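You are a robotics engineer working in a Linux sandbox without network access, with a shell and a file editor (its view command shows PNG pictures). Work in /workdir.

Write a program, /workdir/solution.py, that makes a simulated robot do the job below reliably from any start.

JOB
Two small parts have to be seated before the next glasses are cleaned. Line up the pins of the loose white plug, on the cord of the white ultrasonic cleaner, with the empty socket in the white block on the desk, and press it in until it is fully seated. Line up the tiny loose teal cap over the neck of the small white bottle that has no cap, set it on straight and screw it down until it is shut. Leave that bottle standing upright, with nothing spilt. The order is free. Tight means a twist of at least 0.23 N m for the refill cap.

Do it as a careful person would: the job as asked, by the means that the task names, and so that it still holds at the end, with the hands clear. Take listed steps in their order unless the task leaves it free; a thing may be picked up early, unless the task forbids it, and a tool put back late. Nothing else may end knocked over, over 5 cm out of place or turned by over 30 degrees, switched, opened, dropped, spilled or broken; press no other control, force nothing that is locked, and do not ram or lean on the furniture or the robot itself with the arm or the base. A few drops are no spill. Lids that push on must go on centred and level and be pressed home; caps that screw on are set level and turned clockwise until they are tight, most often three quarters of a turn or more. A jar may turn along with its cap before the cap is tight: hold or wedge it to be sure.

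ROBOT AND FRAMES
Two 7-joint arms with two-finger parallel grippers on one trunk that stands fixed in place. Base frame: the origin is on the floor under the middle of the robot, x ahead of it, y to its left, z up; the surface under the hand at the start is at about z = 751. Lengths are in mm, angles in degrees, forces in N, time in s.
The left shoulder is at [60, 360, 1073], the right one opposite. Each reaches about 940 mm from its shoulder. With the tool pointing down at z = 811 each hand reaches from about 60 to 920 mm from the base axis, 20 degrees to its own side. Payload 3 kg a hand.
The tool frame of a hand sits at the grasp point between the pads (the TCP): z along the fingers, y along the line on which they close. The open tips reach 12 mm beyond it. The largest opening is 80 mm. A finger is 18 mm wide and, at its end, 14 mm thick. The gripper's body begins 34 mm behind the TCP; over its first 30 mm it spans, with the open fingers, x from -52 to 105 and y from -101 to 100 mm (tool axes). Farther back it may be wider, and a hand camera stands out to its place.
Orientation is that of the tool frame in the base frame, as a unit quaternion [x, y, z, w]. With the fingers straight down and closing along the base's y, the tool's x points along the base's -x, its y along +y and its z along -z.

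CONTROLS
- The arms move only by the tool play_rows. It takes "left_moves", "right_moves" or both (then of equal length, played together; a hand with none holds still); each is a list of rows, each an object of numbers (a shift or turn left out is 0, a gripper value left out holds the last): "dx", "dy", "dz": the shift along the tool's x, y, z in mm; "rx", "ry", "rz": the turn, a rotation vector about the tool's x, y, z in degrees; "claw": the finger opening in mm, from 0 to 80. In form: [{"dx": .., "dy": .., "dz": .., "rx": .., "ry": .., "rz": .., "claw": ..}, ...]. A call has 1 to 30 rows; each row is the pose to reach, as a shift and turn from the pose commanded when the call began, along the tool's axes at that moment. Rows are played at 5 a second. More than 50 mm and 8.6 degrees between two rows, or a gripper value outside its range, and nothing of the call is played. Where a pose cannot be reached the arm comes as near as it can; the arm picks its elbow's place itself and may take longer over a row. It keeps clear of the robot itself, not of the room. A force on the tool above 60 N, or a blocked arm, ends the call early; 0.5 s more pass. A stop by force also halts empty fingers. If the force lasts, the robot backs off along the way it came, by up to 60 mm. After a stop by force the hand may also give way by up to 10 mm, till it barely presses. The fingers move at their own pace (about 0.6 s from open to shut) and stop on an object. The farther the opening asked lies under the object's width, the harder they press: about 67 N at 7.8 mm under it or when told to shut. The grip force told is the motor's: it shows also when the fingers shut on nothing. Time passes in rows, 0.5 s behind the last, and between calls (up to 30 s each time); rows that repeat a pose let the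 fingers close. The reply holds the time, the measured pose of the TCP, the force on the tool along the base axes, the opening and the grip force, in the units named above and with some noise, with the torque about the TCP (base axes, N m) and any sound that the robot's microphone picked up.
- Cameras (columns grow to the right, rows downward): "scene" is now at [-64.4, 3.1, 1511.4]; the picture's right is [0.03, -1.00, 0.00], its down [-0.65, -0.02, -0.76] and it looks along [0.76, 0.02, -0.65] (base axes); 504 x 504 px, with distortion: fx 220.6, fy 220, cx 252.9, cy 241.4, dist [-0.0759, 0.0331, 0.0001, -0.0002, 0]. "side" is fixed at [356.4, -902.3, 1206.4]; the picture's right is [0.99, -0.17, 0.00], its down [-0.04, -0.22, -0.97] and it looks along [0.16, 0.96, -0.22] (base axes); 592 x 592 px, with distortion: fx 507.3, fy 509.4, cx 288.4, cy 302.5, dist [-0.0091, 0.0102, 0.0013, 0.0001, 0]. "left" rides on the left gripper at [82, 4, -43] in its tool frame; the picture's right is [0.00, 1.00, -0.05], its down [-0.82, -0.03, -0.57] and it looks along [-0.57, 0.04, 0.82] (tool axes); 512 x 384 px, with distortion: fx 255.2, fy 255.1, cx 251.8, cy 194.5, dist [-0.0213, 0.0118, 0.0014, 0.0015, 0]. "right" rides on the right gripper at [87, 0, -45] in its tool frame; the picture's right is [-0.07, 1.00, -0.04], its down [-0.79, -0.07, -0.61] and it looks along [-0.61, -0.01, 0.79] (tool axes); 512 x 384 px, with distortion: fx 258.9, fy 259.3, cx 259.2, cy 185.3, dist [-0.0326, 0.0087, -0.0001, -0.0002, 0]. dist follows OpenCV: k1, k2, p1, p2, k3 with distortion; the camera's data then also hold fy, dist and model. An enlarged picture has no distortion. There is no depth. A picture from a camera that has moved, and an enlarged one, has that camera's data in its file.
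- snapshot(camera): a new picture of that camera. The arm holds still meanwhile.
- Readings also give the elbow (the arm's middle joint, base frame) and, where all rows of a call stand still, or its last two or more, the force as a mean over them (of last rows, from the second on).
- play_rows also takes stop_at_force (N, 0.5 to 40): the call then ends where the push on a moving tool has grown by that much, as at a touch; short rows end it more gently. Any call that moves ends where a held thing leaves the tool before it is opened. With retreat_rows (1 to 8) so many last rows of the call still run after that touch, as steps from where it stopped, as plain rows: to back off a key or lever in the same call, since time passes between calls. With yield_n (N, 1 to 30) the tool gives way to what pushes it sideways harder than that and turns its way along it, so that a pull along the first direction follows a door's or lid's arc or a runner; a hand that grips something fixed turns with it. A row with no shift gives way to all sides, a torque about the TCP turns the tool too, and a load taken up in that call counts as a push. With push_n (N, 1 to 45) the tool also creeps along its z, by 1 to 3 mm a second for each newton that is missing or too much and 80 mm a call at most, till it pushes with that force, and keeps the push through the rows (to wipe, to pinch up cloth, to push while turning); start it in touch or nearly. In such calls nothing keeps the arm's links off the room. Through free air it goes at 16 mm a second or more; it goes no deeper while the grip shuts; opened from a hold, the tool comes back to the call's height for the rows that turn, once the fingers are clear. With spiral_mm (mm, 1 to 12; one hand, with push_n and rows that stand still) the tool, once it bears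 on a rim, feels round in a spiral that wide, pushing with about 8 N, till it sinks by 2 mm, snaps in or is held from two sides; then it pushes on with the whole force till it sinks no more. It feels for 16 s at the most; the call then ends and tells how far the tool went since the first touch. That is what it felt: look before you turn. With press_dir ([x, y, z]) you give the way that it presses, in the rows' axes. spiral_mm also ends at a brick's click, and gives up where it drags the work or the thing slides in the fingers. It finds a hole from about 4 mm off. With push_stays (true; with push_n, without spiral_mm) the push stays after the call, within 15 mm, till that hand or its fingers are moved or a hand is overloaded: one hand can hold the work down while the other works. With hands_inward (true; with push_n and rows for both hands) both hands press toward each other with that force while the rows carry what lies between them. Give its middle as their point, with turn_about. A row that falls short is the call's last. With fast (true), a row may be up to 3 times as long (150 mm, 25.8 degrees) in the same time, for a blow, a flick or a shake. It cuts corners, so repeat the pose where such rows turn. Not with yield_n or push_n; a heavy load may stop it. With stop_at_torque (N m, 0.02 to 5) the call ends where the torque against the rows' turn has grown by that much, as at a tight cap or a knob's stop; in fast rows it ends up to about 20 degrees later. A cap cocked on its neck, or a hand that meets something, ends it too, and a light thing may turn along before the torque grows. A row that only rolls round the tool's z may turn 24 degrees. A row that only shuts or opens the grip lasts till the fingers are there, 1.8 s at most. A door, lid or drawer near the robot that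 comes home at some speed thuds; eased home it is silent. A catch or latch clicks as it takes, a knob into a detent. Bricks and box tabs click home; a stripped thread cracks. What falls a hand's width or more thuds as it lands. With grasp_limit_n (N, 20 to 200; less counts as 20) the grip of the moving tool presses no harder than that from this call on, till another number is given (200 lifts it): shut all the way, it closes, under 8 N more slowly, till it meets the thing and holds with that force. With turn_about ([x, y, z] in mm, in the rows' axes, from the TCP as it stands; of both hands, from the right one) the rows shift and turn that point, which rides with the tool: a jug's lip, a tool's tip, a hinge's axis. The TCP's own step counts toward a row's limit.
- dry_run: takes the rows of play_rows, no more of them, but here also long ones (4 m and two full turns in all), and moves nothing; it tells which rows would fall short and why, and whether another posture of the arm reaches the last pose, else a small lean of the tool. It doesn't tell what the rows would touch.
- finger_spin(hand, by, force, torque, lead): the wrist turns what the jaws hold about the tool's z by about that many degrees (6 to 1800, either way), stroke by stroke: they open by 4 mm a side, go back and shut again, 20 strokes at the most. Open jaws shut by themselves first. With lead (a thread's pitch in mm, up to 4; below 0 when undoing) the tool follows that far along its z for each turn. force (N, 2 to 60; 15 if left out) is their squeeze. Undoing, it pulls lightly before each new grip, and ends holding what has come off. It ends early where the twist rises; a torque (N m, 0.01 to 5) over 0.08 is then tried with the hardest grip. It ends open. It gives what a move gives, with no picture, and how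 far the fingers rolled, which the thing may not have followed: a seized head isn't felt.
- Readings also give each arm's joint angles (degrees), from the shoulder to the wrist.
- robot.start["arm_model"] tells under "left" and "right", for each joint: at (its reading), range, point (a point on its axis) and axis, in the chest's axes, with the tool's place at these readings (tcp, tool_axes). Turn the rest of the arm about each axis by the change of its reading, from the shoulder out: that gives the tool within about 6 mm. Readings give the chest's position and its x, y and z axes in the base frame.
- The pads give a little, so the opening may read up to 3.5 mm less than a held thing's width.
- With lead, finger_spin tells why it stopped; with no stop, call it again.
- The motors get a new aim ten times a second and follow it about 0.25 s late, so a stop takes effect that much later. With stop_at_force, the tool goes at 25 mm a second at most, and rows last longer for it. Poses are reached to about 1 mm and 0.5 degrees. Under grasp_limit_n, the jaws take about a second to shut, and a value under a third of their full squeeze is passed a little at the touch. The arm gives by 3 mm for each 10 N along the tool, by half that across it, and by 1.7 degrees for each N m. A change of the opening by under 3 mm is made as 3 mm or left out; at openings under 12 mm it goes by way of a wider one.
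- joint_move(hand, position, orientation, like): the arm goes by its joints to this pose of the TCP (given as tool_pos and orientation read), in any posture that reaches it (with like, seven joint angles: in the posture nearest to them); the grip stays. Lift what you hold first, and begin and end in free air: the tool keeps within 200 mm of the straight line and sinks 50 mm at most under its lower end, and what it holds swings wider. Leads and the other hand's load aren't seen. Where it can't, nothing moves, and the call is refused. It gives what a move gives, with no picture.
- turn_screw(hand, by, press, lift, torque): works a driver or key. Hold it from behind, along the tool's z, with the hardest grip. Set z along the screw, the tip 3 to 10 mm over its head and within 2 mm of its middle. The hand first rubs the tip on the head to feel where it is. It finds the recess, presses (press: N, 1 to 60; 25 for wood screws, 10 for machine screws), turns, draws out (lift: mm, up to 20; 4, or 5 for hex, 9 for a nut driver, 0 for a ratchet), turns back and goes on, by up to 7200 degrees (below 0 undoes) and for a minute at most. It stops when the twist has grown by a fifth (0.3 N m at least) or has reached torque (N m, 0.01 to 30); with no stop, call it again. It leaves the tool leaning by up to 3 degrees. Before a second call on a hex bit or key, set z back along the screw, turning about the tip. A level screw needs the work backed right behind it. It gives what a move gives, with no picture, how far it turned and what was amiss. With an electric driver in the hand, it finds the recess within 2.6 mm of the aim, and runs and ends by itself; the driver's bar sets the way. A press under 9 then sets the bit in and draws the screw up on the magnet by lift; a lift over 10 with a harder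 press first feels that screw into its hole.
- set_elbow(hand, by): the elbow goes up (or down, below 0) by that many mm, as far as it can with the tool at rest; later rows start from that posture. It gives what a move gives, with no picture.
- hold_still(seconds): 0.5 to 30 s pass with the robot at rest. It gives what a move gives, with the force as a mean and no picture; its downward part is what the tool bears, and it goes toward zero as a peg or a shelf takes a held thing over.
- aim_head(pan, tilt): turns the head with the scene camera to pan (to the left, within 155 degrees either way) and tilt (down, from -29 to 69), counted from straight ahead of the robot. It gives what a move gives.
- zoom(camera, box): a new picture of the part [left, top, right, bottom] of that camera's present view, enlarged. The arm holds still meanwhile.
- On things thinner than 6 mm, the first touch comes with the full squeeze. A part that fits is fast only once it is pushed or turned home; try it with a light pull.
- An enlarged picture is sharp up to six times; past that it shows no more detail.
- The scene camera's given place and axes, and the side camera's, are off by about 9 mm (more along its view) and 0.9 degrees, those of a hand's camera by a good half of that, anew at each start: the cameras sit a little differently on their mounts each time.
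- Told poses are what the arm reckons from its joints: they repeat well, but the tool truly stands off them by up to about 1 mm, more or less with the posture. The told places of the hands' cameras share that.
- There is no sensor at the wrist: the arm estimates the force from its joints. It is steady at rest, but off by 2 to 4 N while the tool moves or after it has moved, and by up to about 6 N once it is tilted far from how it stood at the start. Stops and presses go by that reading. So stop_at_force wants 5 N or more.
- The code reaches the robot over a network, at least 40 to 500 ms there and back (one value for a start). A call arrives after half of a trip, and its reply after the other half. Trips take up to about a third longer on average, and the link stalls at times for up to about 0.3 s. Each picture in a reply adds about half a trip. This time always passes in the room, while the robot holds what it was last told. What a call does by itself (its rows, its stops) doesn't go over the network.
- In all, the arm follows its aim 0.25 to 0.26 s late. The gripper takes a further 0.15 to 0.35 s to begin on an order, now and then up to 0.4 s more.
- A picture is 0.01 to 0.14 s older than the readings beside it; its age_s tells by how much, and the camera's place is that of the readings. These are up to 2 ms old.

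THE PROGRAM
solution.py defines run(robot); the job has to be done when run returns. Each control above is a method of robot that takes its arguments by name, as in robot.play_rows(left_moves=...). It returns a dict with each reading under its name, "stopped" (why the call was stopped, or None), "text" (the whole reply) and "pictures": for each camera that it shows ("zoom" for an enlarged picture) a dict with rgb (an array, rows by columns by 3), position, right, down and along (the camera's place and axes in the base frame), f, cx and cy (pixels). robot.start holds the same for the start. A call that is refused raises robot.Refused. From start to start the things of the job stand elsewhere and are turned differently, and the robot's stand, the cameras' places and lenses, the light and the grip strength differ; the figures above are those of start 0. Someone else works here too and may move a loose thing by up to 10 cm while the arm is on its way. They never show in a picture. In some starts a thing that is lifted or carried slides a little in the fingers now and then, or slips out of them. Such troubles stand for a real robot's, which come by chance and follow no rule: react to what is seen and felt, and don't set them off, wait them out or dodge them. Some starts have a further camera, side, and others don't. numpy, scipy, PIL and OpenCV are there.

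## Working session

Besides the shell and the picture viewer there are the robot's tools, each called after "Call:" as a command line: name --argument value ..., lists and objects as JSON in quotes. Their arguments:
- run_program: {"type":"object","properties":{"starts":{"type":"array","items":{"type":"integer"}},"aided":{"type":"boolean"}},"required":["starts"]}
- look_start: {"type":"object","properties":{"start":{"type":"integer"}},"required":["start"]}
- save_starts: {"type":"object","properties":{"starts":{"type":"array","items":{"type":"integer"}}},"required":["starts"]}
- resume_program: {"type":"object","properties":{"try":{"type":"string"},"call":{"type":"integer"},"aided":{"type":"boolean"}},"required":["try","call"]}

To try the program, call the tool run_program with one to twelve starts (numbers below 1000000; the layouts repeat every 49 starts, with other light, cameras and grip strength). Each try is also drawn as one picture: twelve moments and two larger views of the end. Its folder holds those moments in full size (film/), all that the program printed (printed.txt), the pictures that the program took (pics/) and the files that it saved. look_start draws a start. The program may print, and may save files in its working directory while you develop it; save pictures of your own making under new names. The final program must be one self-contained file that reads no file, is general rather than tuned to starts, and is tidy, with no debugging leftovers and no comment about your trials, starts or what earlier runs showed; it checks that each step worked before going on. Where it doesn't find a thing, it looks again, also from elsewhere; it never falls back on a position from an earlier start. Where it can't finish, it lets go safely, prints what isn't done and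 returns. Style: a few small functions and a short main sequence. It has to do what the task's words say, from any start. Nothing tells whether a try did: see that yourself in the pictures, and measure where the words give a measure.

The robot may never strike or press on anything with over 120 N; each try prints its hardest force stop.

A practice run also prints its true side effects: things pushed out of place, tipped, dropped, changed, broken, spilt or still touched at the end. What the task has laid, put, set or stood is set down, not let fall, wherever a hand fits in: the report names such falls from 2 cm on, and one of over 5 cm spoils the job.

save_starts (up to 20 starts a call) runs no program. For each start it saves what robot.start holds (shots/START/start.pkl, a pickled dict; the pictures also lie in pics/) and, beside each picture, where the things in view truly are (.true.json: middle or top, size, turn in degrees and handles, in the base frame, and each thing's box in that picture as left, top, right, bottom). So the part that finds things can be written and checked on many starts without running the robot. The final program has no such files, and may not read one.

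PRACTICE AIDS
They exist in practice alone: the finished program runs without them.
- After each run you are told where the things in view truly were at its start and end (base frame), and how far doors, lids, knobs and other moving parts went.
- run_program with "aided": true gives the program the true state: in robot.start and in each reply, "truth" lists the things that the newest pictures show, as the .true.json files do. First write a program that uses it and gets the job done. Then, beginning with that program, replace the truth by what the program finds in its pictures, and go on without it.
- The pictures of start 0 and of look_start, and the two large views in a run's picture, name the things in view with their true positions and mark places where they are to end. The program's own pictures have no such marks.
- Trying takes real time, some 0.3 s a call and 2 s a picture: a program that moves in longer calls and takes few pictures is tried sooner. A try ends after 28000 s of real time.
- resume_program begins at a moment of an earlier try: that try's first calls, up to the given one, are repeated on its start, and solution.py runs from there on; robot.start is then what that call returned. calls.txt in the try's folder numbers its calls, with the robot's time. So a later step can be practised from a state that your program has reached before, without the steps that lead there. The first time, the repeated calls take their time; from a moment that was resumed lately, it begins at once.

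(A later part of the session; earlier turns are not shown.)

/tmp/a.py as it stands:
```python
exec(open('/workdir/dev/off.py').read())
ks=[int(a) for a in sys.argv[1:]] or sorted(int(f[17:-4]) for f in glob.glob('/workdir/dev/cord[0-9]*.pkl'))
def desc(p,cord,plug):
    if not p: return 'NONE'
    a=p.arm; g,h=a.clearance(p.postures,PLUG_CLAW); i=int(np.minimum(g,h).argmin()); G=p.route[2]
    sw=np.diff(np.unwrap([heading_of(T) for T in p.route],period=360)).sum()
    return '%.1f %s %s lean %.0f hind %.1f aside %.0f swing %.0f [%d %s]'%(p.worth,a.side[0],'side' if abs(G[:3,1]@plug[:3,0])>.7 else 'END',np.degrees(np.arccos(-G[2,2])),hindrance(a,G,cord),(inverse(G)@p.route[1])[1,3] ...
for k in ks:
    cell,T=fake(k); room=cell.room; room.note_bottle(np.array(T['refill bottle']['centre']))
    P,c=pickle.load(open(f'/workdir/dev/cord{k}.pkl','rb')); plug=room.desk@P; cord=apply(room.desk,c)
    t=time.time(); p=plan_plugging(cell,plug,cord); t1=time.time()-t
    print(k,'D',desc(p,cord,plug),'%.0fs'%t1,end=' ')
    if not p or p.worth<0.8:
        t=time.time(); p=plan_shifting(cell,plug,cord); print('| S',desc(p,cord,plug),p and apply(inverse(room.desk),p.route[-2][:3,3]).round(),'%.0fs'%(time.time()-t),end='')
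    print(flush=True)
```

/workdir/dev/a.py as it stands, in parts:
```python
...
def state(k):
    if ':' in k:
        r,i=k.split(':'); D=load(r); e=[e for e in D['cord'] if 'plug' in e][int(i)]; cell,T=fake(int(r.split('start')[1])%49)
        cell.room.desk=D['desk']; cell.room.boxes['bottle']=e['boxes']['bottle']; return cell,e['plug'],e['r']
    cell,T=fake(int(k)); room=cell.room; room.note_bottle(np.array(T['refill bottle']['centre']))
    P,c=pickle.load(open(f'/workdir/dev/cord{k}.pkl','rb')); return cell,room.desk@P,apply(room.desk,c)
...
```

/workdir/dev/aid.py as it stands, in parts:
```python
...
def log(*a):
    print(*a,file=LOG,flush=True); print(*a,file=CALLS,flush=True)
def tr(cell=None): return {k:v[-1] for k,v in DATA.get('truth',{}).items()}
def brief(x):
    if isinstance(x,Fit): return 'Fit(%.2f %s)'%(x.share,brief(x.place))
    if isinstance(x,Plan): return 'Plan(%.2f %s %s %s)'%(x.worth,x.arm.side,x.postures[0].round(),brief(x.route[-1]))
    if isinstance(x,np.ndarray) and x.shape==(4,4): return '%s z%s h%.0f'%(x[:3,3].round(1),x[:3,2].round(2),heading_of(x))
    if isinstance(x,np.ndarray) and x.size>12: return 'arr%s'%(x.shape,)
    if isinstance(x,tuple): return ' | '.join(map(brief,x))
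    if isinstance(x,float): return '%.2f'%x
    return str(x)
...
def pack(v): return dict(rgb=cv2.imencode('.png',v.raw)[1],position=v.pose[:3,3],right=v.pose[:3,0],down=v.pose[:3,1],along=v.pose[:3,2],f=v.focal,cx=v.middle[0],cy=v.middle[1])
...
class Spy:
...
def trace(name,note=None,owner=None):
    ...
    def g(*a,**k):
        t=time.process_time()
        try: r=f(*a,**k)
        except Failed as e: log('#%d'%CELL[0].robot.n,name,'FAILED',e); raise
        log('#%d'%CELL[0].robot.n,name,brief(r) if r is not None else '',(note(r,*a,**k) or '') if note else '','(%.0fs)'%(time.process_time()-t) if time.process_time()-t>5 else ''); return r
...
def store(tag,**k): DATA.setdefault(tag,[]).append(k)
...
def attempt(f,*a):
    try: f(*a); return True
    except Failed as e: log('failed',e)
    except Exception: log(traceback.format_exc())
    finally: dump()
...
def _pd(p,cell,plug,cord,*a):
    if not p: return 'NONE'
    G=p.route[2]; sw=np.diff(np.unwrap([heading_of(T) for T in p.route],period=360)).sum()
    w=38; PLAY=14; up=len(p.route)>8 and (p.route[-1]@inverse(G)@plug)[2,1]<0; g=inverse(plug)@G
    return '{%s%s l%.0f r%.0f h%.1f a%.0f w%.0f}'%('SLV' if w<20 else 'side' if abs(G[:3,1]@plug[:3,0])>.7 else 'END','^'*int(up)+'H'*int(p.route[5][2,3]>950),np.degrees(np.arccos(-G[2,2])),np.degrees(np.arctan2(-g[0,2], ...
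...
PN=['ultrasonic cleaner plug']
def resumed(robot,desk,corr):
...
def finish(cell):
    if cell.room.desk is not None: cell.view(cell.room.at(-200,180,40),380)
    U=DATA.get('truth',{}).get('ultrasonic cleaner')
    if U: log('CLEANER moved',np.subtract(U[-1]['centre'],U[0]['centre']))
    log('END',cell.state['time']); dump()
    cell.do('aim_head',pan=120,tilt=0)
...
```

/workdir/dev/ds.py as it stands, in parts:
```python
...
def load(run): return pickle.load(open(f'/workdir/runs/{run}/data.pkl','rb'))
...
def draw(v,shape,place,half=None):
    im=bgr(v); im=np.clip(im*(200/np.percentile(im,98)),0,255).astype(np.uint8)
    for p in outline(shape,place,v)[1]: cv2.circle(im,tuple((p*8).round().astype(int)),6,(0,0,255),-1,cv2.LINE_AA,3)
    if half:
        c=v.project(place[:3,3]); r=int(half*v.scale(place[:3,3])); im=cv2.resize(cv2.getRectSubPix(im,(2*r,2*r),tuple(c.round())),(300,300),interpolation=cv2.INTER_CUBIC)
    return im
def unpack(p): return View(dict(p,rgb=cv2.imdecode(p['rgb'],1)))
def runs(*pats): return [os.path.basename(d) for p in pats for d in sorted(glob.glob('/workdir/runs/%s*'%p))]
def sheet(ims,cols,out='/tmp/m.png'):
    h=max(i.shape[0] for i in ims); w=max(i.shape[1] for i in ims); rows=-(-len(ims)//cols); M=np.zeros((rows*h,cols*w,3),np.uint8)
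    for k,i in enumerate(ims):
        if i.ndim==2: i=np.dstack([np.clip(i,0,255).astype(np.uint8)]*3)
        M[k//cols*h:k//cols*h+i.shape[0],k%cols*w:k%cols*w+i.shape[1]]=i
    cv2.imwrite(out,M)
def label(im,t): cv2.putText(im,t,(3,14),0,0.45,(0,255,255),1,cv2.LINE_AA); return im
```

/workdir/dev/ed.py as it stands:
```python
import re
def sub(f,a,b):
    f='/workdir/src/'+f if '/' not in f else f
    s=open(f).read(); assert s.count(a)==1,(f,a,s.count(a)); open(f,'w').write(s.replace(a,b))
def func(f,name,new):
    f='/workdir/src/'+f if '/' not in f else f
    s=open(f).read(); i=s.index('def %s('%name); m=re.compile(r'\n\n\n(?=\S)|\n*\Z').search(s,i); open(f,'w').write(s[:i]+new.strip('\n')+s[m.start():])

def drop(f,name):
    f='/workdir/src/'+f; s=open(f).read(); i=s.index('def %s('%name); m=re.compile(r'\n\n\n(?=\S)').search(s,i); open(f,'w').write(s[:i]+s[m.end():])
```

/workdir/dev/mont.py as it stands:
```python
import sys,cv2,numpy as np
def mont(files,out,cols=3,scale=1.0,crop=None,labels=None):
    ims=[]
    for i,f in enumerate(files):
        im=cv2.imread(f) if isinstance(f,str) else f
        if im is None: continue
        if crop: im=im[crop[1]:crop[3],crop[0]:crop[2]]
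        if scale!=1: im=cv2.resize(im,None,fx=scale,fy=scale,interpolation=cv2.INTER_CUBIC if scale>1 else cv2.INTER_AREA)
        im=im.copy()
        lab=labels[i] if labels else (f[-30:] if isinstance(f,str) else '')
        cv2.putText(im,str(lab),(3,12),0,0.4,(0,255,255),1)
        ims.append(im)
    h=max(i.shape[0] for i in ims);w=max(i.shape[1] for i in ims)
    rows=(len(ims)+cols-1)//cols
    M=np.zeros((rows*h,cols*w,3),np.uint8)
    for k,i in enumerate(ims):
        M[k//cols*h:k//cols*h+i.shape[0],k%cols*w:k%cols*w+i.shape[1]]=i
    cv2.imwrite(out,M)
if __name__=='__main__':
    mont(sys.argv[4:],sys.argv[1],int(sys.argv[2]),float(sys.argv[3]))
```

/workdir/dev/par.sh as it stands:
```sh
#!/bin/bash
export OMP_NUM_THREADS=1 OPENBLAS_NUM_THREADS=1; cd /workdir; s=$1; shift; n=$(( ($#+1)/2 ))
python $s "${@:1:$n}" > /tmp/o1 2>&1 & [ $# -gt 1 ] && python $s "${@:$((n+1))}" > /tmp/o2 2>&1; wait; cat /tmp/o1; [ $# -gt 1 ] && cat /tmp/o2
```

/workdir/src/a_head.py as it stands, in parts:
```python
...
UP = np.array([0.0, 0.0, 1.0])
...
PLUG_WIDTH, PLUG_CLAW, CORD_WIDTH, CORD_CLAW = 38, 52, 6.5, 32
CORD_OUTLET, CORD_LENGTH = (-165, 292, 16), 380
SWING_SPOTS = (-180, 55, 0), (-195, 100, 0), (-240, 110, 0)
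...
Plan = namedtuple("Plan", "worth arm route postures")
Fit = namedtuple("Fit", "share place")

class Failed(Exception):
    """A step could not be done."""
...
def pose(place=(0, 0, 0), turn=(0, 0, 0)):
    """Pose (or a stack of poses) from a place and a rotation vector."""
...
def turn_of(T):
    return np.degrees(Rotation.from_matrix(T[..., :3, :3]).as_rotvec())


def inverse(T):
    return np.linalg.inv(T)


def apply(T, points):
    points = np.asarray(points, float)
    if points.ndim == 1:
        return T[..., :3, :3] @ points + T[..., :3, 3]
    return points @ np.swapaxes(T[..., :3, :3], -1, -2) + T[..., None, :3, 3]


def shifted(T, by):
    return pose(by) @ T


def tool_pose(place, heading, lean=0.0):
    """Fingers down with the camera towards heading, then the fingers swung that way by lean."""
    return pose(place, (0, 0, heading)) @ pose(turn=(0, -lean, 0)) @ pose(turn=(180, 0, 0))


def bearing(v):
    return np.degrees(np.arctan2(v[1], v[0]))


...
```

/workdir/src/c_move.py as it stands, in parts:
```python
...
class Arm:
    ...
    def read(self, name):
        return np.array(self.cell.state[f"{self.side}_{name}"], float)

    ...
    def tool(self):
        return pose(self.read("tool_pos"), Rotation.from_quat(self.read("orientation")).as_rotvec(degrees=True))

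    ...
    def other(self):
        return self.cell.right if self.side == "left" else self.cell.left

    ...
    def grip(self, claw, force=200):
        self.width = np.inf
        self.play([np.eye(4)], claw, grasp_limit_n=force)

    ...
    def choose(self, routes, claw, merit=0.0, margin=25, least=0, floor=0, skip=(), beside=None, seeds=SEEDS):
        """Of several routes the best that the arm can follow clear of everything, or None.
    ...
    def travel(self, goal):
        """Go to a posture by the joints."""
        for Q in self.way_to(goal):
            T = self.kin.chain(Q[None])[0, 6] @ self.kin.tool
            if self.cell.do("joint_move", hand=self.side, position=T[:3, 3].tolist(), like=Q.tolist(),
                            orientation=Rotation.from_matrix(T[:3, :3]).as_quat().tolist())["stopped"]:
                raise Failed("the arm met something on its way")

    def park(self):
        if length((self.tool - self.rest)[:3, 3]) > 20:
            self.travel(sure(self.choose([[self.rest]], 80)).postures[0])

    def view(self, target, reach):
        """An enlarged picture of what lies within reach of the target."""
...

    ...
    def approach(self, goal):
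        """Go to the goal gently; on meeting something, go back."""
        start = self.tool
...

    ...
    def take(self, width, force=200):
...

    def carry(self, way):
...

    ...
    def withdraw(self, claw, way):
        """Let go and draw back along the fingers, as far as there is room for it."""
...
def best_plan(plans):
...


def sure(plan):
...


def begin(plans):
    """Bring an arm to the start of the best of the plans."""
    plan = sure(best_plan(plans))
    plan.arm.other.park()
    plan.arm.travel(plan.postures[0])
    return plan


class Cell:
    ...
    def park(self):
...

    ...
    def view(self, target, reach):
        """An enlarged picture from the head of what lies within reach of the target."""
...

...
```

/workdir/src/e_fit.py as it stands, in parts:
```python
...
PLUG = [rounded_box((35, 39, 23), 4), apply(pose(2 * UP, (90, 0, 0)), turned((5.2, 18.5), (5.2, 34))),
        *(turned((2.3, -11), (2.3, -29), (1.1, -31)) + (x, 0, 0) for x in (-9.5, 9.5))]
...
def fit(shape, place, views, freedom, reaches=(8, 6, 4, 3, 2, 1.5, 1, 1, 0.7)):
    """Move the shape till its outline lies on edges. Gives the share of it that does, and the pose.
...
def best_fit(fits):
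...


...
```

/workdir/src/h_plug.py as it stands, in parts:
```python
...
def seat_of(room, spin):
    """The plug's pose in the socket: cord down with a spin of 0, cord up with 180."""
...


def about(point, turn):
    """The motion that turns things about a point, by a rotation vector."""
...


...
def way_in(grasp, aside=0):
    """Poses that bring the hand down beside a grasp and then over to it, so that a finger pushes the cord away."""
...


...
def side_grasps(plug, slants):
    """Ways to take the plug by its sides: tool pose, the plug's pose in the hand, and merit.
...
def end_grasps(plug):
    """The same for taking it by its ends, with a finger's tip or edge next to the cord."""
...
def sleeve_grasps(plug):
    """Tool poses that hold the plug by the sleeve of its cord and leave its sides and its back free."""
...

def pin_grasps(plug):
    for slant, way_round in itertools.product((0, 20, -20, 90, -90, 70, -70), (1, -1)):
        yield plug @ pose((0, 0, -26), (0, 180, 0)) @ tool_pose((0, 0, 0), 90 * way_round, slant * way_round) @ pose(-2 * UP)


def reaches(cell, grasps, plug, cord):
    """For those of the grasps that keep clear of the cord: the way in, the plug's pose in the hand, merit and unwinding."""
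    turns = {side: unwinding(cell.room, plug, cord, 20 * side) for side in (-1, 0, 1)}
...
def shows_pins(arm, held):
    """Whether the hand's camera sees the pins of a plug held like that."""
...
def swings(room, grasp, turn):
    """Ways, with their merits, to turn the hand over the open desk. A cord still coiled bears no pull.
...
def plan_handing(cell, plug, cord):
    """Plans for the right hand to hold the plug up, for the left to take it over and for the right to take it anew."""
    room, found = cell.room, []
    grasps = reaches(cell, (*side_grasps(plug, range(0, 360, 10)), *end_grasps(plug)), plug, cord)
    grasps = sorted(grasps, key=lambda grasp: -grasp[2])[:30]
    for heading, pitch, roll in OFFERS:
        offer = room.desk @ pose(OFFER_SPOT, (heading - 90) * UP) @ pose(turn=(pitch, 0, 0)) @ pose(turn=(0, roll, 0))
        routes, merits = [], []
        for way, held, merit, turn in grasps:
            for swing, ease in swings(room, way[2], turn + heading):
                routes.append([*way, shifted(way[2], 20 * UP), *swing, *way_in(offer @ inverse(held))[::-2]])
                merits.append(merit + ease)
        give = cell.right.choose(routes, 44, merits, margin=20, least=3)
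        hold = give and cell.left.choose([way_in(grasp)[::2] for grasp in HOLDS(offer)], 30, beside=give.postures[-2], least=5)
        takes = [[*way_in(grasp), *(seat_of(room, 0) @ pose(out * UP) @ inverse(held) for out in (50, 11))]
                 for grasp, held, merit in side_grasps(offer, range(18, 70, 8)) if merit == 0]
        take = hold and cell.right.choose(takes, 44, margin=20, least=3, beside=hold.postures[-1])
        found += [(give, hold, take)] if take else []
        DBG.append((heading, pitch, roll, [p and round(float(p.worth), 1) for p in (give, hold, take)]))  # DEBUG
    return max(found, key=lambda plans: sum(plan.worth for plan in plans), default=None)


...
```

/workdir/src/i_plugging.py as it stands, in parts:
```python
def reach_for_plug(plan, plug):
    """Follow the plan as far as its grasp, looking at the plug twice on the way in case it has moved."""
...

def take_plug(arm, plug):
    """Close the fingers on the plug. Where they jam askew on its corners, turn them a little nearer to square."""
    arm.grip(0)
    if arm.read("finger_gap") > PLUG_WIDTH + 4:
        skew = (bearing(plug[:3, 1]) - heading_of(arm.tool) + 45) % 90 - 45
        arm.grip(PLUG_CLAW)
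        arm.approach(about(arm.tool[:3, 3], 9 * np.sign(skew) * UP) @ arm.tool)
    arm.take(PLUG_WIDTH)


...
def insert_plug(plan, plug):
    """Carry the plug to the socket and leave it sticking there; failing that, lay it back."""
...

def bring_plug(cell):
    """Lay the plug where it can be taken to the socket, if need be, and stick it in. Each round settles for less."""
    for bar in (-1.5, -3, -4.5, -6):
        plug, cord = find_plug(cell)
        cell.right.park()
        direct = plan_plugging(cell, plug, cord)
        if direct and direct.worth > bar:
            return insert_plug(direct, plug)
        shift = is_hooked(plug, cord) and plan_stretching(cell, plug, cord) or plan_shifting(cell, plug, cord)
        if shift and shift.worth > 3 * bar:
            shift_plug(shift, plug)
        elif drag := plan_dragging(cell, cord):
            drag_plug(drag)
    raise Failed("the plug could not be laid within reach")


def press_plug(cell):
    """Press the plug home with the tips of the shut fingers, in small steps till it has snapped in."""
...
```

```bash
cd /workdir && cat > dev/hd.py <<'E'
import sys
ARGS=sys.argv[1:]
__name__='x'
exec(open('/workdir/dev/a.py').read())
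OFFERS=eval(os.environ.get('OF','list(itertools.product((-45,-90),(0,),(0,45,90,135)))')); OFFER_SPOT=eval(os.environ.get('SP','(-270,130,200)')); HOLDS=globals()[os.environ.get('H','sleeve')+'_grasps']
for st in ARGS:
    cell,plug,cord=state(st); DBG=[]; t=time.time()
    r=plan_handing(cell,plug,cord); P=inverse(cell.room.desk)@plug
    print(st[-6:],P[:2,3].round(),'nose %.0f roll %.0f'%(bearing(P[:3,1]),np.degrees(np.arctan2(-plug[2,0],plug[2,2]))),r and '%.1f %s %.1f %.1f'%(r[0].worth,_pd(r[0],0,plug,cord),r[1].worth,r[2].worth),'%.0fs'%(time.time()-t),'\n    '+' | '.join(' '.join('-' if w is None else str(w) for w in d[3]) for d in DBG) if os.environ.get('V') else '',flush=True)
E
S="081_start405:0 081_start405:1 081_start405:2 081_start420:0 081_start420:2 081_start417:0 081_start376:3 081_start379:0 081_start379:1 081_start379:2"; V=1 dev/par.sh dev/hd.py $S; H=pin V=1 dev/par.sh dev/hd.py $S
```

```text
t405:0 [-164.  162.] nose 50 roll 0 0.9 {side^ l17 r4 h0.6 a0 w271} 2.7 1.9 25s 
    -3.9 2.2 2.6 | 0.0 1.5 2.6 | -0.5 1.8 2.5 | - - - | -3.8 1.8 2.6 | 1.2 - - | 0.9 2.7 1.9 | 0.0 1.6 1.3
t405:1 [-174.  136.] nose 64 roll 70 0.8 {END^ l26 r-96 h0.0 a-0 w251} 2.0 1.7 8s 
    - - - | -1.2 2.1 2.6 | 0.8 - - | 0.8 2.0 1.7 | - - - | -1.1 - - | 0.9 - - | 0.9 - -
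t405:2 [-191.   47.] nose 174 roll 71 1.2 {END^ l25 r-96 h0.0 a0 w141} 2.0 1.7 12s 
    - - - | -0.1 1.9 2.6 | 1.2 - - | 1.2 2.0 1.7 | - - - | 0.0 - - | 1.3 - - | 1.3 - -
t420:0 [-119.  173.] nose 62 roll 0 0.7 {side l25 r-5 h0.1 a-0 w286} 2.3 2.0 8s 
    -1.7 - - | -0.8 1.5 2.7 | -1.4 1.8 2.6 | - - - | -1.2 2.2 2.7 | 0.7 - - | 0.7 2.3 2.0 | - - -
t420:2 [-152.  151.] nose 100 roll 60 -0.1 {END^ l26 r-84 h0.0 a-0 w215} 2.3 1.7 9s 
    - - - | - - - | -0.1 - - | -0.1 2.3 1.7 | - - - | - - - | 0.0 - - | 0.0 - -
t417:0 [-190.  132.] nose 81 roll 44 0.6 {END l25 r-36 h0.0 a0 w234} 1.3 2.6 8s 
    - - - | 0.7 - - | 0.6 1.3 2.6 | -0.2 2.5 1.7 | - - - | 0.8 1.0 2.5 | 0.8 - - | 0.8 0.8 1.1
t376:3 [-142.   70.] nose -68 roll -70 -0.5 {END l2 r72 h0.0 a0 w23} 2.6 2.6 6s 
    -0.5 2.6 2.6 | - - - | - - - | - - - | 1.4 - - | - - - | - - - | - - -
t379:0 [-238.  173.] nose 41 roll 69 0.4 {END l21 r-48 h0.0 a0 w274} 2.1 2.6 6s 
    - - - | 0.4 2.1 2.6 | 0.4 - - | 0.4 2.3 1.7 | - - - | 0.5 - - | 0.5 - - | 0.5 - -
t379:1 [-193.   33.] nose 177 roll 71 0.9 {END^ l35 r-36 h0.0 a0 w138} 1.9 2.6 10s 
    - - - | 0.9 1.9 2.6 | 1.2 - - | 1.2 1.6 1.7 | - - - | 1.0 - - | 1.3 - - | 1.3 - -
t379:2 [-245.   72.] nose 156 roll 70 0.8 {END l34 r-36 h0.0 a0 w159} 1.9 2.6 8s 
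    - - - | 0.8 1.9 2.6 | 1.1 - - | 1.1 2.0 1.7 | - - - | 0.9 - - | 1.2 - - | 1.2 - -
t405:0 [-164.  162.] nose 50 roll 0 -0.5 {END^ l36 r-24 h0.0 a0 w265} 1.3 2.5 29s 
    -3.9 1.6 2.6 | 0.0 - - | -0.5 1.3 2.5 | - - - | -3.8 - - | 1.2 - - | 0.9 - - | 0.0 1.5 1.3
t405:1 [-174.  136.] nose 64 roll 70 None 7s 
    - - - | -1.2 - - | 0.8 - - | 0.8 - - | - - - | -1.1 - - | 0.9 - - | 0.9 - -
t405:2 [-191.   47.] nose 174 roll 71 0.0 {END l35 r-36 h0.2 a-0 w96} 1.4 2.4 12s 
    - - - | -0.1 0.7 2.7 | 1.2 - - | 1.2 - - | - - - | 0.0 1.4 2.4 | 1.3 - - | 1.3 - -
t420:0 [-119.  173.] nose 62 roll 0 -1.4 {END l34 r-24 h0.0 a0 w253} 1.3 2.6 8s 
    -1.7 - - | -0.8 - - | -1.4 1.3 2.6 | - - - | -1.2 - - | 0.7 - - | 0.7 - - | - - -
t420:2 [-152.  151.] nose 100 roll 60 -0.1 {END l26 r-84 h0.0 a-0 w215} 1.1 2.6 10s 
    - - - | - - - | -0.1 1.1 2.6 | -0.1 1.1 1.3 | - - - | - - - | 0.0 - - | 0.0 1.3 1.1
t417:0 [-190.  132.] nose 81 roll 44 0.8 {END l25 r-36 h0.0 a0 w189} 1.6 2.4 7s 
    - - - | 0.7 - - | 0.6 1.6 2.6 | -0.2 2.0 1.7 | - - - | 0.8 1.6 2.4 | 0.8 - - | 0.8 1.7 1.5
t376:3 [-142.   70.] nose -68 roll -70 None 6s 
    -0.5 - - | - - - | - - - | - - - | 1.4 - - | - - - | - - - | - - -
t379:0 [-238.  173.] nose 41 roll 69 0.5 {END l21 r-48 h0.0 a0 w229} 2.2 1.3 9s 
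    - - - | 0.4 0.5 2.5 | 0.4 0.5 2.5 | 0.4 1.1 1.4 | - - - | 0.5 1.0 2.4 | 0.5 - - | 0.5 2.2 1.3
t379:1 [-193.   33.] nose 177 roll 71 1.0 {END^ l35 r-36 h0.0 a0 w93} 1.6 2.4 12s 
    - - - | 0.9 1.1 2.5 | 1.2 - - | 1.2 - - | - - - | 1.0 1.6 2.4 | 1.3 - - | 1.3 - -
t379:2 [-245.   72.] nose 156 roll 70 0.9 {END l34 r-36 h0.0 a0 w114} 1.6 2.4 8s 
    - - - | 0.8 1.1 2.5 | 1.1 - - | 1.1 - - | - - - | 0.9 1.6 2.4 | 1.2 - - | 1.2 - -
```

```bash
cd /workdir && python - <<'E'
exec(open('dev/ed.py').read())
drop('h_plug.py','pin_grasps')
func('h_plug.py','plan_handing','''
def plan_retaking(cell, plug, beside=None):
    """A plan that takes the plug out of the left hand and brings it to the socket, or None."""
    routes, merits = [], []
    for grasp, held, merit in side_grasps(np.eye(4), range(10, 70, 8)):
        ends = [seat_of(cell.room, 0) @ pose(out * UP) @ inverse(held) for out in (50, 11)]
        routes.append([*way_in(plug @ grasp), *ends])
        merits.append(merit + shows_pins(cell.right, held) / 3 - 2 * (ends[0][2, 2] + 0.6) ** 2)
    return cell.right.choose(routes, PLUG_CLAW, merits, margin=20, least=3, beside=beside)


def plan_handing(cell, plug, cord):
    """Where the right hand can hold the plug up for the left, with the plans for both; or None."""
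    room, found = cell.room, []
    grasps = reaches(cell, (*side_grasps(plug, range(0, 360, 10)), *end_grasps(plug)), plug, cord)
    grasps = sorted(grasps, key=lambda grasp: -grasp[2])[:30]
    for heading, roll in itertools.product((-45, -90), (0, 45, 90, 135)):
        offer = room.desk @ pose(OFFER_SPOT, (heading - 90) * UP) @ pose(turn=(0, roll, 0))
        routes, merits = [], []
        for way, held, merit, turn in grasps:
            for swing, ease in swings(room, way[2], turn + heading):
                routes.append([*way, shifted(way[2], 20 * UP), *swing, *way_in(offer @ inverse(held))[::-2]])
                merits.append(merit + ease)
        give = cell.right.choose(routes, 44, merits, margin=20, least=3)
        holds = [way_in(grasp) for grasp in sleeve_grasps(offer)]
        hold = give and cell.left.choose(holds, CORD_CLAW, least=5, beside=give.postures[-2])
        if take := hold and plan_retaking(cell, offer, hold.postures[-1]):
            found.append(Handing(give.worth + hold.worth + take.worth - 4.5, offer, give, hold))
    return best_plan(found)
''')
sub('a_head.py','''Fit = namedtuple''','''Handing = namedtuple("Handing", "worth offer give hold")
Fit = namedtuple''')
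sub('a_head.py','''RNG =''','''OFFER_SPOT = (-270, 130, 200)
RNG =''')
sub('c_move.py','''    plan.arm.other.park()
''','''    if not plan.arm.other.holds():
        plan.arm.other.park()
''')
sub('i_plugging.py','''        take_plug(arm, plug)
        arm.carry(route[3:-1])
        try:
''','''        take_plug(arm, plug)
        if arm.other.holds():
            arm.other.withdraw(CORD_CLAW, 100)
            arm.other.park()
        arm.carry(route[3:-1])
        try:
''')
sub('i_plugging.py','''def bring_plug''','''def plug_aloft(cell, guesses):
    """The pose of the plug between the hands, by a look from each."""
    views = [arm.view(guesses[0][:3, 3], 55) for arm in cell.arms]
    share, seen = best_fit(fit(PLUG, guess, views, (3, 3, 3, 5, 5, 5), (10, 7, 5, 4, 3, 2, 1.5, 1.5)) for guess in guesses)
    d = inverse(guesses[0]) @ seen; T = tr().get(PN[0]); log('  aloft', round(share, 2), d[:3, 3], turn_of(d), T and (T['centre'] - apply(seen, -9.5 * UP), T['tilt'], np.degrees(np.arccos(seen[2, 2])).round())); store('aloft', views=[pack(v) for v in views], guesses=guesses, seen=seen, truth=T, tools=[a.tool for a in cell.arms], gaps=[a.read('finger_gap') for a in cell.arms])  # DEBUG
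    if share < 0.5:
        raise Failed("the plug has slid in the fingers")
    return seen


def hand_over(handing, plug):
    """Let the left hand hold the plug by its sleeve, so that the right can take it as the socket needs it."""
    _, offer, give, hold = handing
    right, left, cell = give.arm, hold.arm, give.arm.cell
    reach_for_plug(give, plug)
    try:
        take_plug(right, plug)
        right.carry(give.route[3:-1])
        left.grip(CORD_CLAW)
        left.travel(hold.postures[0])
        plug = plug_aloft(cell, [about(offer[:3, 3], tip * right.tool[:3, 1]) @ offer for tip in (0, 15, -15, 30, -30)])
        left.approach(plug @ inverse(offer) @ hold.route[1])
        plug = plug_aloft(cell, [plug])
        left.approach(plug @ inverse(offer) @ hold.route[2])
        left.take(CORD_WIDTH)
        right.withdraw(PLUG_CLAW + 6, 100)
        plug = plug_aloft(cell, [about(left.tool[:3, 3], tip * left.tool[:3, 1]) @ plug for tip in (0, 15, -15, 30, -30)])
        insert_plug(sure(plan_retaking(cell, plug)), plug)
    finally:
        pass


def bring_plug''')
E
cat >> dev/aid.py <<'E'
trace('plan_handing',lambda h,cell,plug,cord:h and '%s hold %.1f'%(_pd(h.give,cell,plug,cord),h.hold.worth)); trace('plan_retaking'); trace('hand_over')
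E
sed -i "s/^    if isinstance(x,Fit): return/    if isinstance(x,Handing): return 'Plan(%.2f h) %s'%(x.worth,brief(x.offer))\n&/" dev/aid.py
cat > dev/t15.py <<'E'
def run(robot):
    cell=resumed(robot,DESK,CORR); cell.room.boxes['bottle']=BOTTLE0
    def go():
        cell.park(); h=plan_handing(cell,PLUG0,CORD0); hand_over(h,PLUG0)
        press_plug(cell); cell.park()
    attempt(go); finish(cell)
E
dev/mkr.sh dev/t15.py 081_start405 1; grep -n "#1[56][0-9] " runs/081_start405/log.txt | cut -c1-150
```

```text
15:#160 spot_plug [723.65 -84.62 775.66]  
16:#160 fit_plug [730.7 -84.8 764.8] z[ 0.82 -0.45  0.35] h151 share 0.94 n4 sc 136 (5s)
17:#160 find_plug [730.7 -84.8 764.8] z[ 0.82 -0.45  0.35] h151 | arr(120, 3)  (16s)
18:#165 plan_plugging  NONE 
19:#165 plan_stretching Plan(1.31 right [ 25.  37.   1.  96. -19.  40.  69.] [ 711.7 -233.1  852.7] z[-0.02  0.47 -0.88] h-95) {END l14 r-84 h0.0 a0 w
```

Call:
resume_program --try "081_start405" --call 160 --aided true

```text
start 405: the program ran to its end; ended at 318 s after 60 calls; force stops 0; side effects: bath plug is still touched; bath cord is still touched; picture: runs/082_start405/film.png
truly, at the start (base frame, mm): ultrasonic cleaner plug middle [746.0, -56.0, 762.0], turned -43.0 degrees; socket middle [909.0, -231.0, 821.0], turned -93.0 degrees; refill bottle middle [535.0, 182.0, 793.0], turned -49.0 degrees; cleaner start button middle [679.0, 116.0, 825.0], slid to -0.0 (shut 0.0, open 2.0); cleaner lid middle [743.0, 173.0, 834.0], turned to -0.0 degrees (shut 0.0, open 98.0); refill cap middle [527.0, -88.0, 748.0], turned -54.0 degrees; ultrasonic cleaner cord middle [748.0, -60.0, 771.0]; ultrasonic cleaner middle [732.0, 174.0, 784.0], turned -93.0 degrees
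truly, at the end (base frame, mm): ultrasonic cleaner plug middle [641.0, -87.0, 949.0], turned 47.0 degrees; socket middle [909.0, -231.0, 821.0], turned -93.0 degrees; refill bottle middle [535.0, 182.0, 793.0], turned -49.0 degrees; ultrasonic cleaner cord middle [661.0, -28.0, 860.0]; cleaner start button middle [655.0, 117.0, 825.0], slid to -0.0 (shut 0.0, open 2.0); refill cap middle [527.0, -88.0, 748.0], turned -54.0 degrees; cleaner lid middle [728.0, 163.0, 834.0], turned to -0.0 degrees (shut 0.0, open 98.0); ultrasonic cleaner middle [717.0, 165.0, 784.0], turned -102.0 degrees; reading glasses middle [873.0, 67.0, 764.0], turned -85.0 degrees; keyboard middle [934.0, 75.0, 1031.0], turned -96.0 degrees; reading glasses left temple middle [965.0, 12.0, 764.0], turned to 0.0 degrees (shut 84.0, open 0.0); reading glasses right temple middle [953.0, 139.0, 764.0], turned to 0.0 degrees (shut 88.0, open 0.0)
truly, parts that move: cleaner start button slides from 0 (shut) to 2 (open) mm: -0 at the start, -0 to -0 on the way, -0 at the end; cleaner lid turns from 0 (shut) to 98 (open) degrees: -0 at the start, -0 to -0 on the way, -0 at the end; reading glasses left temple turns from 84 (shut) to 0 (open) degrees: 0 at the start, 0 to 0 on the way, 0 at the end; reading glasses right temple turns from 88 (shut) to 0 (open) degrees: 0 at the start, 0 to 0 on the way, 0 at the end; desk lamp switch slides from 0 (shut) to 2 (open) mm: -0 at the start, -0 to -0 on the way, -0 at the end; top pedestal drawer slides from 0 (shut) to 455 (open) mm: 0 at the start, 0 to 0 on the way, 0 at the end; computer power button slides from 0 (shut) to 2 (open) mm: -0 at the start, -0 to -0 on the way, -0 at the end
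```

```bash
cd /workdir && cut -c1-230 runs/082_start405/long.txt | tail -52; cat > dev/al.py <<'E'
exec(open('/workdir/dev/ds.py').read())
ims=[]
for r in runs(*sys.argv[1:]):
    for i,e in enumerate(load(r).get('aloft',[])):
        for p in e['views']:
            v=unpack(p); ims.append(label(cv2.resize(draw(v,PLUG,e['seen']),(320,240)),r[9:]+':%d'%i))
sheet(ims,int(os.environ.get('C',4)))
E
python dev/al.py 082
```

```text
   #13 play_ r 252.3 [712.8, -75.3, 811.0] F [0.1, 0.6, 0.6] Tz 0.0 -0.13 gap 52.5 0.1 [ 34.  45.  -9.  97. -34.  28.  85.] {'stop_at_force': 12} 
   #14 play_ r 253.1 [713.2, -73.9, 812.6] F [0.3, 0.5, 1.0] Tz 0.02 -0.05 gap 52.5 0.0 [ 34.  44. -10.  97. -34.  28.  86.]  
   #15 play_ r 254.5 [712.7, -74.9, 811.3] F [0.5, 0.3, 0.9] Tz 0.0 0.05 gap 52.5 0.1 [ 34.  45. -10.  97. -34.  28.  85.]  
   #16 play_ r 255.7 [712.2, -75.0, 811.1] F [0.5, 0.1, 0.3] Tz 0.05 -0.02 gap 52.5 0.1 [ 34.  45. -10.  97. -34.  28.  85.]  
   #17 play_ r 256.9 [713.3, -74.6, 811.9] F [1.0, 1.1, -0.6] Tz 0.03 -0.22 gap 52.5 0.0 [ 34.  45. -10.  97. -34.  28.  86.]  
   #18 play_ r 257.7 [712.2, -74.6, 812.6] F [1.2, 0.8, -1.1] Tz 0.0 -0.35 gap 52.5 0.1 [ 34.  44.  -9.  98. -34.  28.  85.] {'stop_at_force': 12} 
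   #19 play_ r 258.5 [713.3, -75.0, 810.1] F [0.0, 1.0, -0.4] Tz 0.01 0.08 gap 52.5 0.2 [ 34.  45. -10.  97. -34.  28.  86.]  
   #20 play_ r 259.7 [712.4, -74.3, 812.2] F [0.6, 1.2, 1.1] Tz 0.02 0.02 gap 52.5 0.0 [ 34.  45. -10.  97. -34.  28.  86.]  
   #21 play_ r 260.9 [712.3, -75.2, 811.2] F [0.6, 1.4, 1.7] Tz 0.03 0.0 gap 52.5 0.1 [ 34.  45. -10.  97. -34.  28.  86.]  
   #22 play_ r 262.1 [713.6, -74.2, 811.8] F [1.2, 1.3, 1.4] Tz 0.02 -0.08 gap 52.5 0.1 [ 34.  45. -10.  97. -34.  28.  85.]  
   #23 zoom right
  confirm plug 0.92 [ 1.17 -0.86  0.01] [ 0.57 -1.12 -0.35]
   #24 play_ r 264.5 [725.8, -81.9, 783.2] F [0.0, 0.7, 0.8] Tz 0.03 0.17 gap 52.5 0.1 [ 33.  49. -10.  94. -34.  26.  85.] {'stop_at_force': 12} 
   #25 play_ r 265.3 [725.8, -82.4, 782.9] F [0.5, 0.8, 0.3] Tz 0.03 0.05 gap 52.5 0.1 [ 33.  49. -10.  93. -33.  27.  85.]  
   #26 play_ r 266.5 [725.6, -81.9, 783.1] F [0.7, 1.2, 1.0] Tz 0.01 -0.19 gap 52.5 0.0 [ 33.  49. -10.  94. -34.  26.  85.]  
   #27 play_ r 268.2 [725.5, -81.9, 783.1] F [0.6, 1.3, 1.1] Tz 0.01 -0.19 gap 39.3 41.9 [ 33.  49. -10.  94. -34.  26.  85.]  
   #28 play_ r 269.0 [725.5, -81.9, 783.1] F [0.5, 1.4, 1.1] Tz 0.02 -0.19 gap 39.3 41.6 [ 33.  49. -10.  94. -34.  26.  85.]  
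   #29 play_ r 270.2 [724.7, -81.7, 802.6] F [0.7, 1.6, 0.1] Tz 0.04 -0.2 gap 39.3 42.1 [ 33.  47. -10.  95. -33.  27.  84.]  
   #30 play_ r 271.9 [724.3, -81.0, 826.4] F [0.3, 1.9, -1.0] Tz 0.04 0.22 gap 39.3 41.9 [ 14.  48.  11.  83. -10.  50.  58.]  
   #31 play_ r 274.9 [719.9, -94.7, 825.6] F [0.0, 0.3, -0.5] Tz 0.08 0.04 gap 39.3 42.0 [  2.  50.  25.  86. -24.  50. -20.]  
   #32 play_ r 277.9 [713.6, -106.9, 827.0] F [0.6, 1.0, -0.9] Tz 0.06 -0.1 gap 39.4 41.7 [ -9.  53.  38.  88. -39.  53. -96.]  
   #33 play_ r 280.9 [707.6, -119.4, 825.6] F [0.8, 0.3, -0.1] Tz 0.08 -0.02 gap 39.5 42.4 [ -19.   58.   50.   90.  -50.   57. -176.]  
   #34 play_ r 283.9 [624.8, -95.8, 955.7] F [1.7, 0.1, -1.8] Tz 0.05 -0.28 gap 39.5 42.0 [ -38.   33.   56.  126.  -72.    4. -147.]  
   #35 play_ l 285.9 [399.6, 480.1, 1199.6] F [0.0, -1.5, -0.1] Tz 0.04 -0.39 gap 31.7 0.0 [ -6. -37. -10. 134.  -6.  83. -13.]  
   #36 joint l 287.7 [470.6, 398.2, 1162.6] F [0.3, -0.6, -1.0] Tz 0.03 -0.22 gap 31.7 0.0 [ -6. -25.  -7. 131.  17.  78. -22.]  
   #37 joint l 289.6 [540.7, 280.7, 1150.5] F [-0.3, -1.3, -1.3] Tz 0.08 -0.26 gap 31.7 0.0 [  3. -14.  -5. 126.  33.  71. -29.]  
   #38 joint l 291.5 [566.3, 145.3, 1116.5] F [-0.3, -0.8, -2.8] Tz 0.0 -0.22 gap 31.7 0.0 [ 11.  -4.   0. 122.  50.  66. -35.]  
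   #39 joint l 292.9 [574.5, 53.0, 1031.5] F [1.1, -0.3, -2.1] Tz -0.12 -0.12 gap 31.7 0.1 [  7.  13.   9. 119.  74.  68. -45.]  
   #40 joint l 294.4 [616.5, 41.3, 939.2] F [0.9, -0.5, -1.8] Tz -0.1 -0.14 gap 31.7 0.1 [ -1.  36.  14. 111.  92.  79. -57.]  
   #41 zoom left
   #42 zoom right
  aloft 0.85 [-0.09  0.72 -1.6 ] [ 1.21 -1.13  0.53] (array([ 0.04, -0.56, -0.09]), 135, np.float64(134.0))
   #43 play_ l 298.4 [615.6, -24.9, 941.0] F [1.1, 2.8, -4.6] Tz -0.13 -0.11 gap 32.1 0.9 [  4.  38.  17. 107.  95.  74. -55.] {'stop_at_force': 12} 
   #44 play_ l 299.2 [614.8, -26.4, 940.9] F [1.9, 1.2, -5.2] Tz -0.11 -0.12 gap 32.0 1.0 [  4.  39.  17. 107.  95.  74. -55.]  
   #45 play_ l 300.4 [615.9, -25.6, 941.9] F [1.1, 0.9, -4.4] Tz -0.06 -0.12 gap 32.0 1.2 [  4.  39.  17. 107.  95.  74. -55.]  
   #46 play_ l 301.6 [615.5, -26.6, 940.5] F [1.9, 2.0, -4.5] Tz -0.12 -0.11 gap 32.0 1.5 [  4.  39.  17. 106.  95.  74. -55.]  
   #47 play_ l 302.8 [616.2, -26.0, 941.4] F [1.2, 1.1, -5.5] Tz -0.12 -0.06 gap 32.0 0.8 [  4.  38.  17. 107.  95.  74. -55.]  
   #48 zoom left
   #49 zoom right
  aloft 0.79 [-0.57 -0.52  0.37] [ 1.38  1.04 -0.74] (array([ 0.83, -0.26, -0.37]), 135, np.float64(135.0))
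   #50 play_ l 305.4 [613.4, -54.2, 942.0] F [1.1, 7.2, -3.6] Tz -0.12 -0.05 gap 31.9 1.3 [  6.  39.  18. 105.  96.  70. -54.] {'stop_at_force': 12} 
   #51 play_ l 306.2 [613.6, -55.6, 942.1] F [2.3, 10.5, -4.5] Tz -0.18 0.03 gap 31.8 0.5 [  6.  39.  18. 104.  96.  70. -53.]  
   #52 play_ l 307.4 [613.2, -56.5, 942.5] F [2.7, 11.8, -4.9] Tz -0.07 0.17 gap 31.8 0.3 [  6.  39.  18. 105.  96.  70. -53.]  
   #53 play_ l 308.6 [613.4, -57.4, 942.0] F [3.4, 13.9, -4.7] Tz -0.07 0.14 gap 31.9 0.1 [  6.  40.  18. 104.  96.  70. -53.]  
   #54 play_ l 309.8 [613.2, -57.0, 942.7] F [3.5, 13.1, -5.1] Tz -0.05 0.19 gap 31.7 0.0 [  6.  40.  18. 104.  96.  70. -53.]  
   #55 play_ l 315.4 [613.2, -57.4, 945.8] F [5.2, 14.5, 1.9] Tz -0.2 0.19 gap 16.3 41.5 [  6.  39.  18. 104.  96.  70. -53.]  
#55 hand_over FAILED the fingers missed what they should take
failed the fingers missed what they should take
   #56 zoom scene
CLEANER moved [-15.  -9.   0.]
END 315.4
   #57 aim_head 
```

View /tmp/m.png

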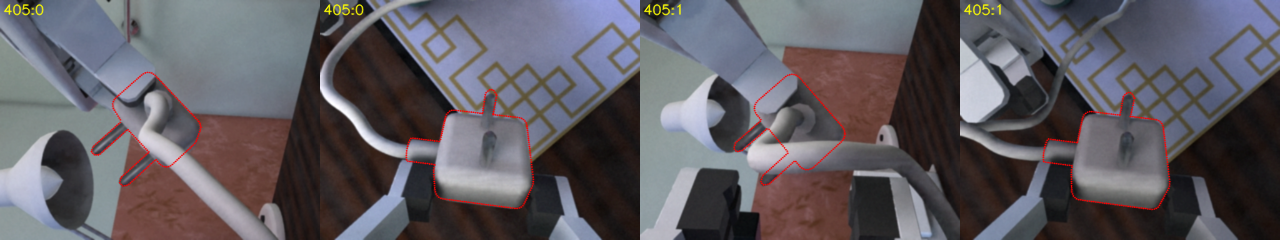

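```bash
cd /workdir && python - <<'E'
exec(open('dev/ed.py').read())
func('h_plug.py','sleeve_grasps','''
def pin_grasps(plug):
    """Tool poses that hold the plug across both pins."""
    for slant, way_round in itertools.product((-30, -15, 0, 15, 30, 45, 60, 75), (1, -1)):
        grip = pose(-25 * UP, (0, 180, 0)) @ tool_pose((0, 0, 0), 90 * way_round, -slant * way_round) @ pose(-4 * UP)
        yield plug @ grip
''')
sub('h_plug.py','in sleeve_grasps(offer)','in pin_grasps(offer)')
sub('h_plug.py','holds, CORD_CLAW,','holds, PINS_CLAW,')
sub('h_plug.py','for heading, roll in itertools.product((-45, -90), (0, 45, 90, 135)):','for heading, pitch, roll in OFFERS:')
sub('h_plug.py','* UP) @ pose(turn=(0, roll, 0))','* UP) @ pose(turn=(pitch, 0, 0)) @ pose(turn=(0, roll, 0))')
sub('a_head.py','CORD_OUTLET, C','PINS_WIDTH, PINS_CLAW = 23.6, 38\nCORD_OUTLET, C')
sub('i_plugging.py','left.grip(CORD_CLAW)','left.grip(PINS_CLAW)')
sub('i_plugging.py','left.take(CORD_WIDTH)','left.take(PINS_WIDTH)')
sub('i_plugging.py','other.withdraw(CORD_CLAW','other.withdraw(PINS_CLAW')
E
cat > /tmp/of.py <<'E'
import sys
ARGS=sys.argv[1:]
__name__='x'
exec(open('/workdir/dev/a.py').read())
SP=eval(os.environ.get('SP','(-270,130,200)'))
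I=np.eye(4)
fam={'R':[g for g,_,m in end_grasps(I) if -100<np.degrees(np.arctan2(-g[0,2],-g[2,2]))<-35 and m>-2],
     'L':[g for g,_,m in end_grasps(I) if 100>np.degrees(np.arctan2(-g[0,2],-g[2,2]))>35 and m>-2],
     'U':[g for g,_,m in side_grasps(I,(-20,0,20)) if m==0]}
for st in ARGS:
    cell,plug,cord=state(st); room=cell.room; print(st)
    for heading,pitch in itertools.product((0,-45,-90,-135,-180,-225),(-30,0,30,60)):
        out='%4d %3d '%(heading,pitch)
        for roll in range(-135,181,45):
            offer = room.desk @ pose(SP, (heading - 90) * UP) @ pose(turn=(pitch, 0, 0)) @ pose(turn=(0, roll, 0))
            hold=cell.left.choose([way_in(g) for g in pin_grasps(offer)],38,least=5)
            take=hold and plan_retaking(cell,offer,hold.postures[-1])
            f=''
            if take:
                for n,G in fam.items():
                    p=cell.right.choose([way_in(offer@g)[::2] for g in G],52,least=5,beside=hold.postures[-1])
                    f+=(n if p.worth>2 else n.lower()) if p else ' '
            out+='|'+('%3.1f %4.1f %s'%(hold.worth,take.worth,f) if take else ('h' if hold else ' ')+' '*11)
        print(out,flush=True)
E
time dev/par.sh /tmp/of.py 081_start379:0 081_start376:3
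```

```text
081_start379:0
   0 -30 |            |            |h           |            |h           |2.6  2.1 R U|h           |            
   0   0 |            |            |            |            |            |1.4  1.4 R U|h           |h           
   0  30 |h           |            |            |            |            |2.4  1.1 R U|h           |h           
   0  60 |h           |            |            |            |            |2.6  2.3 RLU|h           |h           
 -45 -30 |h           |h           |h           |            |            |1.4  2.2 R U|            |            
 -45   0 |h           |h           |            |            |            |            |2.7  1.1 R  |h           
 -45  30 |h           |h           |            |            |            |            |2.7  1.9 R  |h           
 -45  60 |h           |h           |            |            |            |            |2.7  2.4 R U|2.8 -0.2 R  
 -90 -30 |h           |h           |h           |            |            |            |            |            
 -90   0 |h           |h           |            |            |            |            |            |h           
 -90  30 |h           |h           |            |            |            |            |            |2.7 -0.0 r  
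 -90  60 |h           |h           |h           |            |            |            |            |2.7  0.6 R U
-135 -30 |h           |h           |            |            |            |            |            |h           
-135   0 |h           |h           |h           |            |            |            |            |h           
-135  30 |2.7  0.2    |h           |h           |h           |            |            |            |h           
-135  60 |h           |h           |h           |h           |            |            |            |h           
-180 -30 |h           |h           |            |            |            |            |h           |h           
-180   0 |h           |h           |h           |h           |h           |h           |h           |h           
-180  30 |h           |2.6  1.3  LU|h           |h           |h           |h           |h           |h           
-180  60 |h           |h           |h           |h           |h           |h           |h           |h           
-225 -30 |h           |            |            |            |            |h           |h           |h           
-225   0 |2.7  1.4  L |h           |            |h           |h           |h           |h           |h           
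-225  30 |2.7  0.9  L |2.6  1.4  LU|h           |h           |h           |h           |h           |h           
-225  60 |h           |h           |h           |h           |h           |h           |h           |h           
081_start376:3
   0 -30 |h           |h           |h           |            |h           |2.6  2.3 R U|h           |h           
   0   0 |h           |h           |            |            |            |2.5  1.2 R U|h           |h           
   0  30 |h           |            |            |            |            |h           |h           |h           
   0  60 |h           |            |            |            |            |2.6  1.7 RLU|h           |h           
 -45 -30 |h           |h           |h           |            |            |1.4  1.7 R U|h           |h           
 -45   0 |h           |h           |            |            |            |            |2.7  1.1 r  |h           
 -45  30 |h           |h           |            |            |            |            |2.7  1.4 R  |h           
 -45  60 |h           |h           |            |            |            |            |h           |h           
 -90 -30 |h           |h           |            |            |            |            |            |h           
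 -90   0 |h           |h           |            |            |            |            |            |h           
 -90  30 |h           |h           |h           |            |            |            |            |h           
 -90  60 |h           |h           |h           |            |            |            |h           |h           
-135 -30 |h           |h           |            |            |            |            |h           |h           
-135   0 |h           |h           |h           |h           |h           |h           |h           |h           
-135  30 |2.7  0.4    |h           |h           |h           |h           |h           |h           |h           
-135  60 |h           |h           |h           |h           |h           |h           |h           |h           
-180 -30 |h           |2.4  0.7  LU|            |            |            |h           |h           |h           
-180   0 |h           |2.5  0.9  LU|h           |h           |h           |h           |h           |h           
-180  30 |2.7  1.8  L |2.6  1.0  LU|h           |h           |h           |h           |h           |h           
-180  60 |h           |h           |h           |h           |h           |h           |h           |h           
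-225 -30 |h           |            |            |            |            |h           |h           |h           
-225   0 |2.7  1.4  l |h           |            |            |            |h           |h           |h           
-225  30 |2.8  1.4  L |2.6  1.5  LU|2.5  1.6 rLU|h           |h           |h           |h           |h           
-225  60 |h           |h           |h           |h           |h           |h           |h           |h           
real	0m24.942s
user	0m45.479s
sys	0m0.252s
```

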